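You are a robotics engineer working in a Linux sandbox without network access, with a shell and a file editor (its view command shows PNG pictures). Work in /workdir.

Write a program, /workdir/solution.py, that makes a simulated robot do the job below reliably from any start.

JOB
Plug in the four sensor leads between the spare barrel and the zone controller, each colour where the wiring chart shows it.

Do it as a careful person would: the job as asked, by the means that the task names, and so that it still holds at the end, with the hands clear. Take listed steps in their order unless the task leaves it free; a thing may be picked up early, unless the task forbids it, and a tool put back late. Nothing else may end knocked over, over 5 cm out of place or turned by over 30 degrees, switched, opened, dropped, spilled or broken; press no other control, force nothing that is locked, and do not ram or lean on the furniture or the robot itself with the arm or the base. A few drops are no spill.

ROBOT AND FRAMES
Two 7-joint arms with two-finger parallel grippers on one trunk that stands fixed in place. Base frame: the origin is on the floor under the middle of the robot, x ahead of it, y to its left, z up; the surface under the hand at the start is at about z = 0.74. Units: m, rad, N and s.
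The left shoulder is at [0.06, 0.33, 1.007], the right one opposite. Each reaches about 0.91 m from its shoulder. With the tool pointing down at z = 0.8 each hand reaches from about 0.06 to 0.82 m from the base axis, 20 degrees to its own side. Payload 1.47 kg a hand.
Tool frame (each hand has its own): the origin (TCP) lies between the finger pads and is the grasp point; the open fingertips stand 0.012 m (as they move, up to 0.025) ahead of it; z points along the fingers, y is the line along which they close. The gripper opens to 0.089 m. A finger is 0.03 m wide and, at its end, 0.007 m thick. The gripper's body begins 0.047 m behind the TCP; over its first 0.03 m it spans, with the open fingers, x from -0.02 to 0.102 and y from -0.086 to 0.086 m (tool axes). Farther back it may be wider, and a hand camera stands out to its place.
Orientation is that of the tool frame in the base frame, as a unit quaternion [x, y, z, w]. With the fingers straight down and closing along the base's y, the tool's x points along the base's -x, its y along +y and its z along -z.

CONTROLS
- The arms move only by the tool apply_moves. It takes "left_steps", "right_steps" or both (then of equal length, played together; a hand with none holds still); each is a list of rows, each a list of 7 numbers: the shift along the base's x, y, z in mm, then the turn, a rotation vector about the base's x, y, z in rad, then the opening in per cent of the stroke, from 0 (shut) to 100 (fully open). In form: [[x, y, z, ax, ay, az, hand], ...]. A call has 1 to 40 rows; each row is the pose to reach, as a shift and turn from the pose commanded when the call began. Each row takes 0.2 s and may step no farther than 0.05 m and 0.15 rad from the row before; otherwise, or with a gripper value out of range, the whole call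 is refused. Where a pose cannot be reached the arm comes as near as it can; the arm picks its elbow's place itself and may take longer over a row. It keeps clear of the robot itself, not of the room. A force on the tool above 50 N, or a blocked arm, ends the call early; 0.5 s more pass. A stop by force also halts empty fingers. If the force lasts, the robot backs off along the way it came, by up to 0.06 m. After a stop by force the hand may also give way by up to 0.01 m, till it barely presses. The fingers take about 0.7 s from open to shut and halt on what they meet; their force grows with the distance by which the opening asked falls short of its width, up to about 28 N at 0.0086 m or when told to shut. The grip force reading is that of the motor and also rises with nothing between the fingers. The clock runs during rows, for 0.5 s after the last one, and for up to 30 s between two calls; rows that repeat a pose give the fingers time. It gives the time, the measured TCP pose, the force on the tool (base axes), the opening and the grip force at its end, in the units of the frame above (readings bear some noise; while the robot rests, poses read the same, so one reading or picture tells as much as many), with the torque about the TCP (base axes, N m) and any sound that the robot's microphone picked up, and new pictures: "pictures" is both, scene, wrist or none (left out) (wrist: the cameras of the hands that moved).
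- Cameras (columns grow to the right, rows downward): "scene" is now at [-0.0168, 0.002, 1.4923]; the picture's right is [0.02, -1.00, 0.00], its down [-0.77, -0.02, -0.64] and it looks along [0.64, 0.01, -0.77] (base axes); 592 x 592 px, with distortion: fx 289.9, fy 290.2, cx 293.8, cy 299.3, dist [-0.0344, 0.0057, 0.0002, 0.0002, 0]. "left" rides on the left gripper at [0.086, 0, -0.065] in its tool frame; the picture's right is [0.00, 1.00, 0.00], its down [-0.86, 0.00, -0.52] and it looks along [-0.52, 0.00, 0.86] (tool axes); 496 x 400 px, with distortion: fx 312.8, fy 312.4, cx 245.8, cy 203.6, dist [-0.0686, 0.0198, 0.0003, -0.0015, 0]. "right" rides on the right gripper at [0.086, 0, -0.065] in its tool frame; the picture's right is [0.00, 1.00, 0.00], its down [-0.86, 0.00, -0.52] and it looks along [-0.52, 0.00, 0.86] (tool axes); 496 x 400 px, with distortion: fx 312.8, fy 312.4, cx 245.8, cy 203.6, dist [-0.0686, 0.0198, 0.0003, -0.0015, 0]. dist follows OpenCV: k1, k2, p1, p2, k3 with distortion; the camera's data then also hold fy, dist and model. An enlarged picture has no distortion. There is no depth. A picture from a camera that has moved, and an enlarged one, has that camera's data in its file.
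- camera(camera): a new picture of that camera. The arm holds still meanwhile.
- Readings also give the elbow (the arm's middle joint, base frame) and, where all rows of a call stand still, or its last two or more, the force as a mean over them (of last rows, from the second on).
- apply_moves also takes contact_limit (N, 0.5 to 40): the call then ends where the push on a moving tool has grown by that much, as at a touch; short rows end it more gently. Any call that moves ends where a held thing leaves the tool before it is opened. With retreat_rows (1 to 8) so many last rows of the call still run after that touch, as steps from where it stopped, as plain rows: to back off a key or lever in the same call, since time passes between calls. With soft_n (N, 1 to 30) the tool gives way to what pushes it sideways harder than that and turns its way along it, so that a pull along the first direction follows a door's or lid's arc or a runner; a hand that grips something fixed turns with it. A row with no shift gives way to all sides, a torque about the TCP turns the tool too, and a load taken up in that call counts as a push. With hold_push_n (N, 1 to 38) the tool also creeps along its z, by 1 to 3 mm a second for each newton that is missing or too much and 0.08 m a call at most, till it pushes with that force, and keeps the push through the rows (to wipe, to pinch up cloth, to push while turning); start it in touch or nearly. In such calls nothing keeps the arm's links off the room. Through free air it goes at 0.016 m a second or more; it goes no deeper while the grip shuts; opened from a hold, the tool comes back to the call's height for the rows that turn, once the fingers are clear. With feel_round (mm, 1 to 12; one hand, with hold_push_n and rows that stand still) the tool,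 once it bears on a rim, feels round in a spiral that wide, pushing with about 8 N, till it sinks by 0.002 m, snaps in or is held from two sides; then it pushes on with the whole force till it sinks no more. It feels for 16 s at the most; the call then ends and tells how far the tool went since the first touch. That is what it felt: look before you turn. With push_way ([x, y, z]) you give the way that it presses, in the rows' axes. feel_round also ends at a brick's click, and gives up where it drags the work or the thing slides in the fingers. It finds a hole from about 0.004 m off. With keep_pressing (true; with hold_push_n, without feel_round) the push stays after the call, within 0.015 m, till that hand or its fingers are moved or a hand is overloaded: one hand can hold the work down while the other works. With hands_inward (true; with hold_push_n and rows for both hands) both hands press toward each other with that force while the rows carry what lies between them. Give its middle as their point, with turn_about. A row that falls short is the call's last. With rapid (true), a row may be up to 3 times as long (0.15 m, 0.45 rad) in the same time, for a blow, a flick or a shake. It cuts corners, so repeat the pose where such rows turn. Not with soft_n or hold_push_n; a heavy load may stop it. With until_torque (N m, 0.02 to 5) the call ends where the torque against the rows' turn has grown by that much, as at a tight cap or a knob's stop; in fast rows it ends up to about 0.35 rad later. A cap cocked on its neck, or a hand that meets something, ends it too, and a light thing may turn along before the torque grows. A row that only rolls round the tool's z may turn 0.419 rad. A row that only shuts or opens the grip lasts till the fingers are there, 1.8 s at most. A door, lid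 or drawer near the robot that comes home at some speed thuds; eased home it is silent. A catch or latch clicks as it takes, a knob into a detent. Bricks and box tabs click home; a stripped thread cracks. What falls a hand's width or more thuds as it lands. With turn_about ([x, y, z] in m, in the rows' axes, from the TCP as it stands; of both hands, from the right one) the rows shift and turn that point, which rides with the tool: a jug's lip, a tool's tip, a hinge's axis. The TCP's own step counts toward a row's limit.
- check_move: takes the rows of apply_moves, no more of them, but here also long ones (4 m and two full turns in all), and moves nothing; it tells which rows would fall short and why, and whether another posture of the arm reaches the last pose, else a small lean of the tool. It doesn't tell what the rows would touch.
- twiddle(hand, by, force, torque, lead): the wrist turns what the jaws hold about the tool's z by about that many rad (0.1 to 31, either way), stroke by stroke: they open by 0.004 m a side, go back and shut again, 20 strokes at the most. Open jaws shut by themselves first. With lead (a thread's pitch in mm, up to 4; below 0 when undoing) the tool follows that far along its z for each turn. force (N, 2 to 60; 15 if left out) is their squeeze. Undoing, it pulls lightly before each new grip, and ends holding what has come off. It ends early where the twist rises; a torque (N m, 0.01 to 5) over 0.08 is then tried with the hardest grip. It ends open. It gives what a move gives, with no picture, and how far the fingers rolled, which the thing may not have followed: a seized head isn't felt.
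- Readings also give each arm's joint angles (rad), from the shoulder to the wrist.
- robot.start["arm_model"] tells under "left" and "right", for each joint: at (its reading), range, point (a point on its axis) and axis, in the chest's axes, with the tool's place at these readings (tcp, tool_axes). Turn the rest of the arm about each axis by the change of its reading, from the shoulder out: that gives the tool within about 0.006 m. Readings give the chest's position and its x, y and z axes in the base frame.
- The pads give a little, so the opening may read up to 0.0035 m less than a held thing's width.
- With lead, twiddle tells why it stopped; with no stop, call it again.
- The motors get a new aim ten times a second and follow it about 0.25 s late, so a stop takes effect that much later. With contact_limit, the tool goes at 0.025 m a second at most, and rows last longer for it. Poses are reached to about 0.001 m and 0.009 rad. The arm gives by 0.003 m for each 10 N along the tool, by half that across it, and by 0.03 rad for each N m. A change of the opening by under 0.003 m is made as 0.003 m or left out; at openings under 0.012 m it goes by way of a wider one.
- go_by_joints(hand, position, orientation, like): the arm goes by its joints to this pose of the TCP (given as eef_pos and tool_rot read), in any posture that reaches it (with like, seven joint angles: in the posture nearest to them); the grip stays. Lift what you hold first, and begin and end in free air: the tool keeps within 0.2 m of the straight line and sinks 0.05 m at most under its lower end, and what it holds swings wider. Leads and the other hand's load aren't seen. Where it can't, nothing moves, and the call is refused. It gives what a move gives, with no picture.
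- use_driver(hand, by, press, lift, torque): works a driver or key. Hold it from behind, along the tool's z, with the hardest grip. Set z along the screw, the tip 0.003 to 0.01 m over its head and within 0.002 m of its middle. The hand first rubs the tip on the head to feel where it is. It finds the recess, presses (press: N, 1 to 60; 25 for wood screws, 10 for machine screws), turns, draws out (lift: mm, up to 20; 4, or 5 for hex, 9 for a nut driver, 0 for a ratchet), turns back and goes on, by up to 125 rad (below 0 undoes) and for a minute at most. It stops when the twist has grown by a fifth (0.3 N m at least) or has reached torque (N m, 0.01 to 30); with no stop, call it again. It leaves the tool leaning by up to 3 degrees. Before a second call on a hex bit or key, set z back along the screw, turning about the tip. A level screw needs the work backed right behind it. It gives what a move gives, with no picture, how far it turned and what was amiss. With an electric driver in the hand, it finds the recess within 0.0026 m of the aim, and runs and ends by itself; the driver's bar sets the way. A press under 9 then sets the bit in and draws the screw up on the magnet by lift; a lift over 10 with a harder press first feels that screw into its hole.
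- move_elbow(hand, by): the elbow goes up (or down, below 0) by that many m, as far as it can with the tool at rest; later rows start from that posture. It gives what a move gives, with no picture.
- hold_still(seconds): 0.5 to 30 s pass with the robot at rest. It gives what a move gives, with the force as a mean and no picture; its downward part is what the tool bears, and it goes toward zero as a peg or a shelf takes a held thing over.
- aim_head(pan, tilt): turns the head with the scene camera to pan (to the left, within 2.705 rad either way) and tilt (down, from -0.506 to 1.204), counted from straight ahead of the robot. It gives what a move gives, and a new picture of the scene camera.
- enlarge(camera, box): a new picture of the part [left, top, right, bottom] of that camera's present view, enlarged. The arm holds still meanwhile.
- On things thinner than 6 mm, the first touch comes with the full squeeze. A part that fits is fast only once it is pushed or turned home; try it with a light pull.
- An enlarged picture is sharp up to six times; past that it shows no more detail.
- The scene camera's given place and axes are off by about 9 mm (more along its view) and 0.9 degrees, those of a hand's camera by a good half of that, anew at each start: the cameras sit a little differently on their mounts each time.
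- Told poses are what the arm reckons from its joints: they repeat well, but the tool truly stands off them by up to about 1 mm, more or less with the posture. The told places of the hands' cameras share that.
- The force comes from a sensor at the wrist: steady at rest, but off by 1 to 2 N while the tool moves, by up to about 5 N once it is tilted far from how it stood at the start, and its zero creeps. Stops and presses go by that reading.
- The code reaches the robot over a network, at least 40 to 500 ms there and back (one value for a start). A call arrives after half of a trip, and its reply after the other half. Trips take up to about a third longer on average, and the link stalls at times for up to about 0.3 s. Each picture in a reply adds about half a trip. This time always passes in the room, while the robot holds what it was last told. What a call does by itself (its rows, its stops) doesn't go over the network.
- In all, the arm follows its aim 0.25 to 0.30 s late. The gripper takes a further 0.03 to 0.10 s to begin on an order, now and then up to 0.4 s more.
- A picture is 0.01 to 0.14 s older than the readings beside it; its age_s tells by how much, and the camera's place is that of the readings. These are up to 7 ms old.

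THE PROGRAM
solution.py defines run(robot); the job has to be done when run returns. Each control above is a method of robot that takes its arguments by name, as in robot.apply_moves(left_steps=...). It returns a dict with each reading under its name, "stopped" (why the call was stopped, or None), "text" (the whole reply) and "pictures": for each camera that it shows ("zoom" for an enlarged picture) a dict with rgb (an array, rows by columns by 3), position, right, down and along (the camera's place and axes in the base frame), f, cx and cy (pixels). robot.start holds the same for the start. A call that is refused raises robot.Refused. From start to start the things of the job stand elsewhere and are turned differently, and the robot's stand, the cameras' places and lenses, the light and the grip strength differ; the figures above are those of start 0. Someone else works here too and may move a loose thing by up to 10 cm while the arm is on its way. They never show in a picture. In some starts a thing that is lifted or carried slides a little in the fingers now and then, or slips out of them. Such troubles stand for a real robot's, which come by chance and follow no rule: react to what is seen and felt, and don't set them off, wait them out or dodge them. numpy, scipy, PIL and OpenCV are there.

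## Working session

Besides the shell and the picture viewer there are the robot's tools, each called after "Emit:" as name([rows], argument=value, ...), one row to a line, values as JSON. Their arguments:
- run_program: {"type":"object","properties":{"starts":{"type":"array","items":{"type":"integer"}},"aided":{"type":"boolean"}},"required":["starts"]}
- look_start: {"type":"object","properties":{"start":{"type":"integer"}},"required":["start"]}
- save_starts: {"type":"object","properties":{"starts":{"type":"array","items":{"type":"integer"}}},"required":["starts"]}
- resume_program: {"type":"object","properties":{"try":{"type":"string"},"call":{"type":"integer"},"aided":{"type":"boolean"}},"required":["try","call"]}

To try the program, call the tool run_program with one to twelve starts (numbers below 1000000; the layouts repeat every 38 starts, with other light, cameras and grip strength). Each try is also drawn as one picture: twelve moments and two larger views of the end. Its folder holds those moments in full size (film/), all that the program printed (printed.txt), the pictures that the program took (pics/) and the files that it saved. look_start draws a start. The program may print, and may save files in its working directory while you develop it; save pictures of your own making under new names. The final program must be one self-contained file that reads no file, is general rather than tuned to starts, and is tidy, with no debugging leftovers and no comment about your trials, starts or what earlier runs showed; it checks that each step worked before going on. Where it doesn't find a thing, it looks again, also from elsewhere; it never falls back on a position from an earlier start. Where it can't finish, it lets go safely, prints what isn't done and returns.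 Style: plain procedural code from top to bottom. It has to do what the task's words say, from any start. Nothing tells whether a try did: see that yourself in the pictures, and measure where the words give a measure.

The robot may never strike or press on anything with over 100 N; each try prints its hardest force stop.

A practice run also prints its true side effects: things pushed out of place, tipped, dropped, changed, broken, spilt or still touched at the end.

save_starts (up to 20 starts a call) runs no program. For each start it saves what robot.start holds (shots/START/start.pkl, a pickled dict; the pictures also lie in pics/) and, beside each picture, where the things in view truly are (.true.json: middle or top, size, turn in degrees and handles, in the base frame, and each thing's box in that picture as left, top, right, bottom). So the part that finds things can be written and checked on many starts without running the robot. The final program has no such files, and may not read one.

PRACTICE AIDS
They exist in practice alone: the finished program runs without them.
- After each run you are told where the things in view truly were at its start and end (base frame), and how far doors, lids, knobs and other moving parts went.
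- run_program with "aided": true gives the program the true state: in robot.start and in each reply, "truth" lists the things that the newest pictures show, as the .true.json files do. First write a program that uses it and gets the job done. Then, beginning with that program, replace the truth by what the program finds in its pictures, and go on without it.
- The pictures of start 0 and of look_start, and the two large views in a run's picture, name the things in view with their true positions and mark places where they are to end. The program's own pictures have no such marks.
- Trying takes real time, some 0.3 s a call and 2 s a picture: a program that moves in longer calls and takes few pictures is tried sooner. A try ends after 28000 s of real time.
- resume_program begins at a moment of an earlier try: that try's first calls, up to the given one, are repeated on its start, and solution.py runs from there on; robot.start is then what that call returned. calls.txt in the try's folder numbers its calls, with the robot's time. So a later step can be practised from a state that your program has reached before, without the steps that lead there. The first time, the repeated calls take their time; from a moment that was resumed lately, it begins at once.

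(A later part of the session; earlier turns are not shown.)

Emit:
run_program(starts=[1001,2417,3333,5120,7789,10234,24680,55555,90210,314159,500003,987654], aided=false)

```text
start 1001: the program ran to its end; ended at 865 s after 380 calls; force stops 0; side effects: none; picture: runs/044_start1001/film.png
truly, at the start (base frame, m): red sensor lead middle [0.263, 0.194, 0.742]; red sensor plug middle [0.284, 0.046, 0.746], turned -164.0 degrees; red sensor plug middle [0.327, 0.059, 0.746], turned -164.0 degrees; yellow sensor lead middle [0.29, -0.202, 0.743]; yellow sensor plug middle [0.324, -0.057, 0.746], turned 155.0 degrees; yellow sensor plug middle [0.365, -0.073, 0.746], turned 154.0 degrees; green sensor lead middle [0.418, 0.19, 0.743]; green sensor plug middle [0.397, 0.043, 0.746], turned 168.0 degrees; green sensor plug middle [0.441, 0.043, 0.746], turned 22.0 degrees; white sensor lead middle [0.431, -0.282, 0.743]; white sensor plug middle [0.444, -0.134, 0.746], turned 156.0 degrees; white sensor plug middle [0.487, -0.144, 0.746], turned 3.0 degrees
truly, at the end (base frame, m): red sensor lead middle [0.477, 0.039, 0.763]; red sensor plug middle [0.548, 0.242, 0.802], turned -90.0 degrees; red sensor plug middle [0.548, -0.168, 0.778], turned -91.0 degrees; yellow sensor lead middle [0.426, 0.032, 0.78]; yellow sensor plug middle [0.548, -0.11, 0.778], turned 87.0 degrees; yellow sensor plug middle [0.548, 0.176, 0.802], turned 90.0 degrees; green sensor lead middle [0.472, -0.086, 0.764]; green sensor plug middle [0.548, 0.11, 0.802], turned 98.0 degrees; green sensor plug middle [0.548, -0.283, 0.778], turned 90.0 degrees; white sensor lead middle [0.434, -0.089, 0.772]; white sensor plug middle [0.548, -0.226, 0.778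], turned -89.0 degrees; white sensor plug middle [0.548, 0.044, 0.802], turned 90.0 degrees; red scrap tray middle [0.375, -0.482, 0.755], turned -90.0 degrees; brass die middle [0.41, -0.667, 0.848], turned -90.0 degrees; knurled die nut middle [0.41, -0.667, 0.811], turned -90.0 degrees; red tape gun middle [0.439, 0.612, 0.769], turned 5.0 degrees

start 2417: the program ran to its end; ended at 680 s after 321 calls; force stops 0; side effects: none; picture: runs/044_start2417/film.png
truly, at the start (base frame, m): red sensor lead middle [0.218, 0.145, 0.743]; red sensor plug middle [0.24, -0.003, 0.747], turned -165.0 degrees; red sensor plug middle [0.282, 0.01, 0.747], turned -165.0 degrees; yellow sensor lead middle [0.287, -0.364, 0.743]; yellow sensor plug middle [0.266, -0.214, 0.746], turned 174.0 degrees; yellow sensor plug middle [0.309, -0.22, 0.746], turned 0.0 degrees; green sensor lead middle [0.409, 0.111, 0.743]; green sensor plug middle [0.334, -0.018, 0.746], turned 146.0 degrees; green sensor plug middle [0.375, -0.034, 0.746], turned -1.0 degrees; white sensor lead middle [0.357, -0.334, 0.743]; white sensor plug middle [0.383, -0.19, 0.746], turned -14.0 degrees; white sensor plug middle [0.425, -0.2, 0.746], turned 153.0 degrees; red scrap tray middle [0.325, -0.549, 0.755], turned -80.0 degrees
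truly, at the end (base frame, m): red sensor lead middle [0.419, -0.011, 0.768]; red sensor plug middle [0.498, 0.192, 0.802], turned -91.0 degrees; red sensor plug middle [0.498, -0.217, 0.778], turned -95.0 degrees; yellow sensor lead middle [0.391, -0.02, 0.759]; yellow sensor plug middle [0.498, -0.16, 0.778], turned -88.0 degrees; yellow sensor plug middle [0.498, 0.126, 0.802], turned 85.0 degrees; green sensor lead middle [0.419, -0.137, 0.765]; green sensor plug middle [0.498, 0.06, 0.802], turned -92.0 degrees; green sensor plug middle [0.498, -0.333, 0.778], turned 95.0 degrees; white sensor lead middle [0.424, -0.148, 0.76]; white sensor plug middle [0.498, -0.276, 0.778], turned 87.0 degrees; white sensor plug middle [0.498, -0.006, 0.802], turned 88.0 degrees; red scrap tray middle [0.325, -0.549, 0.755], turned -80.0 degrees; red tape gun middle [0.389, 0.562, 0.769], turned 5.0 degrees; brass die middle [0.36, -0.717, 0.848], turned -90.0 degrees; knurled die nut middle [0.36, -0.717, 0.811], turned -90.0 degrees

start 3333: the program ran to its end; ended at 685 s after 323 calls; force stops 0; side effects: none; picture: runs/044_start3333/film.png
truly, at the start (base frame, m): red sensor lead middle [0.301, 0.192, 0.74]; red sensor plug middle [0.322, 0.043, 0.746], turned -163.0 degrees; red sensor plug middle [0.364, 0.057, 0.746], turned -163.0 degrees; yellow sensor lead middle [0.428, -0.218, 0.743]; yellow sensor plug middle [0.369, -0.081, 0.746], turned -169.0 degrees; yellow sensor plug middle [0.411, -0.07, 0.746], turned -170.0 degrees; green sensor lead middle [0.56, 0.079, 0.743]; green sensor plug middle [0.53, -0.067, 0.746], turned 165.0 degrees; green sensor plug middle [0.574, -0.069, 0.746], turned 18.0 degrees; white sensor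 lead middle [0.569, -0.309, 0.743]; white sensor plug middle [0.522, -0.172, 0.746], turned 177.0 degrees; white sensor plug middle [0.564, -0.158, 0.746], turned 71.0 degrees
truly, at the end (base frame, m): red sensor lead middle [0.528, 0.04, 0.763]; red sensor plug middle [0.598, 0.242, 0.802], turned -90.0 degrees; red sensor plug middle [0.598, -0.167, 0.778], turned -92.0 degrees; yellow sensor lead middle [0.491, 0.037, 0.765]; yellow sensor plug middle [0.597, -0.109, 0.778], turned -90.0 degrees; yellow sensor plug middle [0.598, 0.177, 0.802], turned -82.0 degrees; green sensor lead middle [0.53, -0.085, 0.763]; green sensor plug middle [0.598, 0.11, 0.802], turned -91.0 degrees; green sensor plug middle [0.598, -0.283, 0.778], turned 120.0 degrees; white sensor lead middle [0.49, -0.084, 0.762]; white sensor plug middle [0.598, -0.226, 0.778], turned 75.0 degrees; white sensor plug middle [0.598, 0.044, 0.802], turned 90.0 degrees; red scrap tray middle [0.425, -0.481, 0.755], turned -90.0 degrees; brass die middle [0.46, -0.666, 0.848], turned -90.0 degrees; knurled die nut middle [0.46, -0.666, 0.811], turned -90.0 degrees; red tape gun middle [0.489, 0.612, 0.769], turned 5.0 degrees

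start 5120: the program ran to its end; ended at 900 s after 372 calls; force stops 0; side effects: none; picture: runs/044_start5120/film.png
truly, at the start (base frame, m): red sensor lead middle [0.43, 0.199, 0.743]; red sensor plug middle [0.413, 0.05, 0.746], turned 123.0 degrees; red sensor plug middle [0.457, 0.052, 0.746], turned 179.0 degrees; yellow sensor lead middle [0.415, -0.193, 0.743]; yellow sensor plug middle [0.365, -0.052, 0.746], turned -172.0 degrees; yellow sensor plug middle [0.408, -0.044, 0.746], turned -173.0 degrees; green sensor lead middle [0.627, 0.119, 0.743]; green sensor plug middle [0.612, -0.03, 0.746], turned 171.0 degrees; green sensor plug middle [0.656, -0.028, 0.746], turned 24.0 degrees; white sensor lead middle [0.582, -0.168, 0.743]; white sensor plug middle [0.481, -0.06, 0.746], turned -150.0 degrees; white sensor plug middle [0.515, -0.033, 0.746], turned -166.0 degrees
truly, at the end (base frame, m): red sensor lead middle [0.572, 0.038, 0.761]; red sensor plug middle [0.648, 0.242, 0.802], turned -92.0 degrees; red sensor plug middle [0.648, -0.167, 0.778], turned -95.0 degrees; yellow sensor lead middle [0.533, 0.029, 0.77]; yellow sensor plug middle [0.648, -0.11, 0.778], turned -90.0 degrees; yellow sensor plug middle [0.648, 0.177, 0.802], turned 24.0 degrees; green sensor lead middle [0.576, -0.09, 0.77]; green sensor plug middle [0.648, 0.11, 0.802], turned 90.0 degrees; green sensor plug middle [0.648, -0.283, 0.778], turned 90.0 degrees; white sensor lead middle [0.566, -0.095, 0.759]; white sensor plug middle [0.648, -0.226, 0.778], turned -85.0 degrees; white sensor plug middle [0.648, 0.045, 0.802], turned 88.0 degrees; red scrap tray middle [0.475, -0.481, 0.755], turned -90.0 degrees; brass die middle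 [0.51, -0.666, 0.848], turned -90.0 degrees; knurled die nut middle [0.51, -0.666, 0.811], turned -90.0 degrees; red tape gun middle [0.539, 0.612, 0.769], turned 5.0 degrees

start 7789: the program ran to its end; ended at 739 s after 323 calls; force stops 0; side effects: none; picture: runs/044_start7789/film.png
truly, at the start (base frame, m): red sensor lead middle [0.287, 0.183, 0.743]; red sensor plug middle [0.308, 0.035, 0.746], turned 137.0 degrees; red sensor plug middle [0.35, 0.047, 0.746], turned -166.0 degrees; yellow sensor lead middle [0.265, -0.321, 0.742]; yellow sensor plug middle [0.309, -0.178, 0.746], turned -25.0 degrees; yellow sensor plug middle [0.349, -0.197, 0.746], turned -25.0 degrees; green sensor lead middle [0.463, 0.08, 0.743]; green sensor plug middle [0.5, -0.065, 0.746], turned -169.0 degrees; green sensor plug middle [0.54, -0.048, 0.746], turned 44.0 degrees; white sensor lead middle [0.343, -0.345, 0.743]; white sensor plug middle [0.403, -0.208, 0.746], turned 119.0 degrees; white sensor plug middle [0.44, -0.232, 0.746], turned 5.0 degrees; red scrap tray middle [0.375, -0.532, 0.755], turned -90.0 degrees
truly, at the end (base frame, m): red sensor lead middle [0.485, -0.009, 0.763]; red sensor plug middle [0.548, 0.192, 0.802], turned -91.0 degrees; red sensor plug middle [0.548, -0.217, 0.778], turned -94.0 degrees; yellow sensor lead middle [0.432, -0.016, 0.772]; yellow sensor plug middle [0.548, -0.16, 0.778], turned -89.0 degrees; yellow sensor plug middle [0.548, 0.126, 0.802], turned -89.0 degrees; green sensor lead middle [0.488, -0.133, 0.768]; green sensor plug middle [0.548, 0.06, 0.802], turned -89.0 degrees; green sensor plug middle [0.548, -0.333, 0.778], turned -90.0 degrees; white sensor lead middle [0.429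, -0.14, 0.768]; white sensor plug middle [0.548, -0.276, 0.778], turned -83.0 degrees; white sensor plug middle [0.548, -0.006, 0.802], turned 90.0 degrees; red scrap tray middle [0.375, -0.532, 0.755], turned -90.0 degrees; red tape gun middle [0.439, 0.562, 0.769], turned 5.0 degrees; brass die middle [0.41, -0.717, 0.848], turned -90.0 degrees; knurled die nut middle [0.41, -0.717, 0.811], turned -90.0 degrees

start 10234: the program ran to its end; ended at 635 s after 297 calls; force stops 0; side effects: none; picture: runs/044_start10234/film.png
truly, at the start (base frame, m): red sensor lead middle [0.261, 0.211, 0.743]; red sensor plug middle [0.214, 0.069, 0.746], turned 112.0 degrees; red sensor plug middle [0.257, 0.061, 0.746], turned 167.0 degrees; yellow sensor lead middle [0.324, -0.194, 0.743]; yellow sensor plug middle [0.231, -0.077, 0.746], turned -153.0 degrees; yellow sensor plug middle [0.269, -0.055, 0.746], turned -154.0 degrees; green sensor lead middle [0.353, 0.227, 0.743]; green sensor plug middle [0.363, 0.078, 0.746], turned 160.0 degrees; green sensor plug middle [0.406, 0.087, 0.746], turned 66.0 degrees; white sensor lead middle [0.437, -0.254, 0.743]; white sensor plug middle [0.446, -0.105, 0.746], turned 146.0 degrees; white sensor plug middle [0.489, -0.114, 0.746], turned 20.0 degrees; red scrap tray middle [0.325, -0.432, 0.755], turned -90.0 degrees; empty spool middle [0.798, -0.268, 0.963], turned 93.0 degrees
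truly, at the end (base frame, m): red sensor lead middle [0.422, 0.089, 0.768]; red sensor plug middle [0.498, 0.292, 0.802], turned -91.0 degrees; red sensor plug middle [0.498, -0.117, 0.778], turned -92.0 degrees; yellow sensor lead middle [0.391, 0.081, 0.758]; yellow sensor plug middle [0.498, -0.06, 0.778], turned -89.0 degrees; yellow sensor plug middle [0.498, 0.226, 0.802], turned 72.0 degrees; green sensor lead middle [0.427, -0.036, 0.763]; green sensor plug middle [0.498, 0.16, 0.802], turned -92.0 degrees; green sensor plug middle [0.498, -0.233, 0.778], turned 90.0 degrees; white sensor lead middle [0.379, -0.043, 0.77]; white sensor plug middle [0.498, -0.175, 0.778], turned -90.0 degrees; white sensor plug middle [0.498, 0.094, 0.802], turned 86.0 degrees; brass die middle [0.36, -0.617, 0.848], turned -90.0 degrees; knurled die nut middle [0.36, -0.617, 0.811], turned -90.0 degrees; red scrap tray middle [0.325, -0.432, 0.755], turned -90.0 degrees; red tape gun middle [0.389, 0.662, 0.769], turned 5.0 degrees

start 24680: the program ran to its end; ended at 844 s after 333 calls; force stops 0; side effects: none; picture: runs/044_start24680/film.png
truly, at the start (base frame, m): red sensor lead middle [0.371, 0.193, 0.743]; red sensor plug middle [0.319, 0.053, 0.746], turned 109.0 degrees; red sensor plug middle [0.362, 0.043, 0.746], turned 165.0 degrees; yellow sensor lead middle [0.406, -0.295, 0.743]; yellow sensor plug middle [0.32, -0.173, 0.746], turned -157.0 degrees; yellow sensor plug middle [0.36, -0.154, 0.746], turned -158.0 degrees; green sensor lead middle [0.53, 0.171, 0.743]; green sensor plug middle [0.464, 0.037, 0.746], turned 150.0 degrees; green sensor plug middle [0.507, 0.024, 0.746], turned 4.0 degrees; white sensor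 lead middle [0.531, -0.306, 0.743]; white sensor plug middle [0.503, -0.174, 0.746], turned -160.0 degrees; white sensor plug middle [0.542, -0.155, 0.746], turned 31.0 degrees; red scrap tray middle [0.375, -0.482, 0.755], turned -90.0 degrees
truly, at the end (base frame, m): red sensor lead middle [0.477, 0.04, 0.763]; red sensor plug middle [0.548, 0.242, 0.802], turned -90.0 degrees; red sensor plug middle [0.548, -0.167, 0.778], turned -92.0 degrees; yellow sensor lead middle [0.438, 0.03, 0.765]; yellow sensor plug middle [0.548, -0.11, 0.778], turned -90.0 degrees; yellow sensor plug middle [0.548, 0.176, 0.802], turned -88.0 degrees; green sensor lead middle [0.475, -0.086, 0.765]; green sensor plug middle [0.548, 0.11, 0.802], turned -92.0 degrees; green sensor plug middle [0.548, -0.283, 0.778], turned 89.0 degrees; white sensor lead middle [0.431, -0.067, 0.77]; white sensor plug middle [0.548, -0.225, 0.778], turned -2.0 degrees; white sensor plug middle [0.548, 0.044, 0.802], turned 90.0 degrees; red scrap tray middle [0.375, -0.482, 0.755], turned -90.0 degrees; brass die middle [0.41, -0.667, 0.848], turned -90.0 degrees; knurled die nut middle [0.41, -0.667, 0.811], turned -90.0 degrees; red tape gun middle [0.439, 0.612, 0.769], turned 5.0 degrees

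start 55555: the program ran to its end; ended at 776 s after 322 calls; force stops 0; side effects: none; picture: runs/044_start55555/film.png
truly, at the start (base frame, m): red sensor lead middle [0.287, 0.183, 0.743]; red sensor plug middle [0.308, 0.035, 0.746], turned 137.0 degrees; red sensor plug middle [0.35, 0.047, 0.746], turned -166.0 degrees; yellow sensor lead middle [0.265, -0.321, 0.742]; yellow sensor plug middle [0.309, -0.178, 0.746], turned -25.0 degrees; yellow sensor plug middle [0.349, -0.197, 0.746], turned -25.0 degrees; green sensor lead middle [0.463, 0.08, 0.743]; green sensor plug middle [0.5, -0.065, 0.746], turned -169.0 degrees; green sensor plug middle [0.54, -0.048, 0.746], turned 44.0 degrees; white sensor lead middle [0.343, -0.345, 0.743]; white sensor plug middle [0.403, -0.208, 0.746], turned 119.0 degrees; white sensor plug middle [0.44, -0.232, 0.746], turned 5.0 degrees; red scrap tray middle [0.375, -0.532, 0.755], turned -90.0 degrees
truly, at the end (base frame, m): red sensor lead middle [0.479, -0.01, 0.762]; red sensor plug middle [0.548, 0.192, 0.802], turned -90.0 degrees; red sensor plug middle [0.548, -0.218, 0.778], turned 94.0 degrees; yellow sensor lead middle [0.44, -0.025, 0.762]; yellow sensor plug middle [0.548, -0.16, 0.778], turned -89.0 degrees; yellow sensor plug middle [0.548, 0.126, 0.802], turned -89.0 degrees; green sensor lead middle [0.474, -0.134, 0.763]; green sensor plug middle [0.548, 0.06, 0.802], turned -90.0 degrees; green sensor plug middle [0.548, -0.333, 0.778], turned 92.0 degrees; white sensor lead middle [0.441, -0.135, 0.767]; white sensor plug middle [0.548, -0.276, 0.778], turned -89.0 degrees; white sensor plug middle [0.548, -0.006, 0.802], turned 85.0 degrees; red scrap tray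 middle [0.375, -0.532, 0.755], turned -90.0 degrees; red tape gun middle [0.439, 0.562, 0.769], turned 5.0 degrees; brass die middle [0.41, -0.717, 0.848], turned -90.0 degrees; knurled die nut middle [0.41, -0.717, 0.811], turned -90.0 degrees

start 90210: the program ran to its end; ended at 706 s after 328 calls; force stops 0; side effects: none; picture: runs/044_start90210/film.png
truly, at the start (base frame, m): red sensor lead middle [0.341, 0.146, 0.736]; red sensor plug middle [0.372, 0.0, 0.746], turned -157.0 degrees; red sensor plug middle [0.412, 0.017, 0.746], turned -157.0 degrees; yellow sensor lead middle [0.456, -0.37, 0.743]; yellow sensor plug middle [0.374, -0.244, 0.746], turned -160.0 degrees; yellow sensor plug middle [0.412, -0.23, 0.746], turned 22.0 degrees; green sensor lead middle [0.595, 0.178, 0.743]; green sensor plug middle [0.54, 0.039, 0.746], turned 154.0 degrees; green sensor plug middle [0.583, 0.029, 0.746], turned 8.0 degrees; white sensor lead middle [0.506, -0.24, 0.743]; white sensor plug middle [0.516, -0.091, 0.746], turned 163.0 degrees; white sensor plug middle [0.559, -0.101, 0.746], turned 8.0 degrees
truly, at the end (base frame, m): red sensor lead middle [0.564, -0.01, 0.768]; red sensor plug middle [0.648, 0.192, 0.802], turned -90.0 degrees; red sensor plug middle [0.648, -0.218, 0.778], turned -91.0 degrees; yellow sensor lead middle [0.542, -0.016, 0.759]; yellow sensor plug middle [0.648, -0.16, 0.778], turned -81.0 degrees; yellow sensor plug middle [0.648, 0.126, 0.802], turned 89.0 degrees; green sensor lead middle [0.575, -0.139, 0.77]; green sensor plug middle [0.648, 0.06, 0.802], turned 91.0 degrees; green sensor plug middle [0.648, -0.334, 0.778], turned 92.0 degrees; white sensor lead middle [0.57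, -0.147, 0.759]; white sensor plug middle [0.648, -0.276, 0.778], turned -85.0 degrees; white sensor plug middle [0.648, -0.006, 0.802], turned 87.0 degrees; red scrap tray middle [0.475, -0.532, 0.755], turned -90.0 degrees; brass die middle [0.51, -0.717, 0.848], turned -90.0 degrees; red tape gun middle [0.539, 0.562, 0.769], turned 5.0 degrees; knurled die nut middle [0.51, -0.717, 0.811], turned -90.0 degrees

start 314159: the program ran to its end; ended at 637 s after 303 calls; force stops 0; side effects: none; picture: runs/044_start314159/film.png
truly, at the start (base frame, m): red sensor lead middle [0.263, 0.194, 0.742]; red sensor plug middle [0.284, 0.046, 0.746], turned -164.0 degrees; red sensor plug middle [0.327, 0.059, 0.746], turned -164.0 degrees; yellow sensor lead middle [0.29, -0.202, 0.743]; yellow sensor plug middle [0.324, -0.057, 0.746], turned 155.0 degrees; yellow sensor plug middle [0.365, -0.073, 0.746], turned 154.0 degrees; green sensor lead middle [0.418, 0.19, 0.743]; green sensor plug middle [0.397, 0.043, 0.746], turned 168.0 degrees; green sensor plug middle [0.441, 0.043, 0.746], turned 22.0 degrees; white sensor lead middle [0.431, -0.282, 0.743]; white sensor plug middle [0.444, -0.134, 0.746], turned 156.0 degrees; white sensor plug middle [0.487, -0.144, 0.746], turned 3.0 degrees
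truly, at the end (base frame, m): red sensor lead middle [0.472, 0.039, 0.769]; red sensor plug middle [0.548, 0.242, 0.802], turned -95.0 degrees; red sensor plug middle [0.548, -0.168, 0.778], turned -91.0 degrees; yellow sensor lead middle [0.442, 0.031, 0.759]; yellow sensor plug middle [0.548, -0.11, 0.778], turned -89.0 degrees; yellow sensor plug middle [0.548, 0.176, 0.802], turned 84.0 degrees; green sensor lead middle [0.473, -0.087, 0.765]; green sensor plug middle [0.548, 0.11, 0.802], turned 97.0 degrees; green sensor plug middle [0.548, -0.283, 0.778], turned 90.0 degrees; white sensor lead middle [0.43, -0.095, 0.769]; white sensor plug middle [0.548, -0.226, 0.778], turned -90.0 degrees; white sensor plug middle [0.548, 0.044, 0.802], turned 87.0 degrees; red scrap tray middle [0.375, -0.482, 0.755], turned -90.0 degrees; brass die middle [0.41, -0.667, 0.848], turned -90.0 degrees; knurled die nut middle [0.41, -0.667, 0.811], turned -90.0 degrees; red tape gun middle [0.439, 0.612, 0.769], turned 5.0 degrees

start 500003: the program ran to its end; ended at 677 s after 317 calls; force stops 0; side effects: none; picture: runs/044_start500003/film.png
truly, at the start (base frame, m): red sensor lead middle [0.287, 0.183, 0.743]; red sensor plug middle [0.308, 0.035, 0.746], turned 137.0 degrees; red sensor plug middle [0.35, 0.047, 0.746], turned -166.0 degrees; yellow sensor lead middle [0.265, -0.321, 0.742]; yellow sensor plug middle [0.309, -0.178, 0.746], turned -25.0 degrees; yellow sensor plug middle [0.349, -0.197, 0.746], turned -25.0 degrees; green sensor lead middle [0.463, 0.08, 0.743]; green sensor plug middle [0.5, -0.065, 0.746], turned -169.0 degrees; green sensor plug middle [0.54, -0.048, 0.746], turned 44.0 degrees; white sensor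 lead middle [0.343, -0.345, 0.743]; white sensor plug middle [0.403, -0.208, 0.746], turned 119.0 degrees; white sensor plug middle [0.44, -0.232, 0.746], turned 5.0 degrees; red scrap tray middle [0.375, -0.532, 0.755], turned -90.0 degrees; empty spool middle [0.848, -0.368, 0.963], turned 93.0 degrees
truly, at the end (base frame, m): red sensor lead middle [0.483, -0.01, 0.763]; red sensor plug middle [0.548, 0.192, 0.802], turned -90.0 degrees; red sensor plug middle [0.548, -0.217, 0.778], turned -93.0 degrees; yellow sensor lead middle [0.437, -0.024, 0.764]; yellow sensor plug middle [0.548, -0.16, 0.778], turned -90.0 degrees; yellow sensor plug middle [0.548, 0.126, 0.802], turned -87.0 degrees; green sensor lead middle [0.488, -0.133, 0.771]; green sensor plug middle [0.548, 0.06, 0.802], turned -73.0 degrees; green sensor plug middle [0.548, -0.333, 0.778], turned -91.0 degrees; white sensor lead middle [0.44, -0.137, 0.766]; white sensor plug middle [0.548, -0.276, 0.778], turned -90.0 degrees; white sensor plug middle [0.548, -0.006, 0.802], turned 88.0 degrees; red scrap tray middle [0.375, -0.532, 0.755], turned -90.0 degrees; red tape gun middle [0.439, 0.562, 0.769], turned 5.0 degrees; brass die middle [0.41, -0.717, 0.848], turned -90.0 degrees; knurled die nut middle [0.41, -0.717, 0.811], turned -90.0 degrees

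start 987654: the program ran to its end; ended at 767 s after 337 calls; force stops 0; side effects: none; picture: runs/044_start987654/film.png
truly, at the start (base frame, m): red sensor lead middle [0.393, 0.239, 0.743]; red sensor plug middle [0.419, 0.091, 0.746], turned 140.0 degrees; red sensor plug middle [0.46, 0.105, 0.746], turned -165.0 degrees; yellow sensor lead middle [0.485, -0.176, 0.743]; yellow sensor plug middle [0.401, -0.052, 0.746], turned -158.0 degrees; yellow sensor plug middle [0.441, -0.033, 0.746], turned -159.0 degrees; green sensor lead middle [0.518, 0.294, 0.743]; green sensor plug middle [0.545, 0.148, 0.746], turned -173.0 degrees; green sensor plug middle [0.587, 0.162, 0.746], turned 40.0 degrees; white sensor lead middle [0.627, -0.161, 0.743]; white sensor plug middle [0.578, -0.028, 0.746], turned -160.0 degrees; white sensor plug middle [0.618, -0.009, 0.746], turned 35.0 degrees
truly, at the end (base frame, m): red sensor lead middle [0.577, 0.089, 0.764]; red sensor plug middle [0.648, 0.292, 0.802], turned -90.0 degrees; red sensor plug middle [0.648, -0.118, 0.778], turned -77.0 degrees; yellow sensor lead middle [0.561, 0.085, 0.764]; yellow sensor plug middle [0.648, -0.06, 0.778], turned -89.0 degrees; yellow sensor plug middle [0.648, 0.226, 0.802], turned 86.0 degrees; green sensor lead middle [0.56, -0.032, 0.761]; green sensor plug middle [0.648, 0.16, 0.802], turned -92.0 degrees; green sensor plug middle [0.648, -0.234, 0.778], turned 92.0 degrees; white sensor lead middle [0.567, -0.021, 0.762]; white sensor plug middle [0.648, -0.176, 0.778], turned 85.0 degrees; white sensor plug middle [0.648, 0.094, 0.802], turned 89.0 degrees; brass die middle [0.51, -0.617, 0.848], turned -90.0 degrees; red scrap tray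 middle [0.475, -0.432, 0.755], turned -90.0 degrees; knurled die nut middle [0.51, -0.617, 0.811], turned -90.0 degrees; red tape gun middle [0.539, 0.662, 0.769], turned 5.0 degrees
```

```bash
cd /workdir; sha1sum solution.py; sed -n 966,974p solution.py | cut -c1-100; python - <<'EOF'
from PIL import Image
import glob,os
z=sorted(glob.glob('runs/044_start3333/pics/*_zoom.png'),key=lambda f:int(os.path.basename(f).split('_')[0])); print(len(z),z[-2:])
a,b=[Image.open(f).convert('RGB') for f in (z[-1],z[-2])]
M=Image.new('RGB',(a.width+b.width,max(a.height,b.height))); M.paste(a,(0,0)); M.paste(b,(a.width,0)); M=M.crop((0,0,M.width,int(M.height*.65))); print(M.size); M.save('tmp/v3333.png')
EOF
```

```text
6f6d17dea09917f0b9e49298fcaf4f88cb5659c2  solution.py
    if holds(hand, "plug") and not move(robot, hand, pose[:3] - 0.008 * unit(pose[3]), step=0.0004, 
        move(robot, hand, pose[:3] + 0.012 * unit(pose[3]), step=0.0005, contact_limit=22)
        plugged.add((colour, hand))
        let_go(robot, hand)
    else:
        plug_held(robot, colour, [hand], holds(hand, "plug"))
# ---------------------------------------------------------------- deciding what to do next
# Costs are in metres of travel, or what is taken to be as bad. A plan is (cost, action, its argumen

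19 ['runs/044_start3333/pics/367_zoom.png', 'runs/044_start3333/pics/368_zoom.png']
(1184, 384)
```

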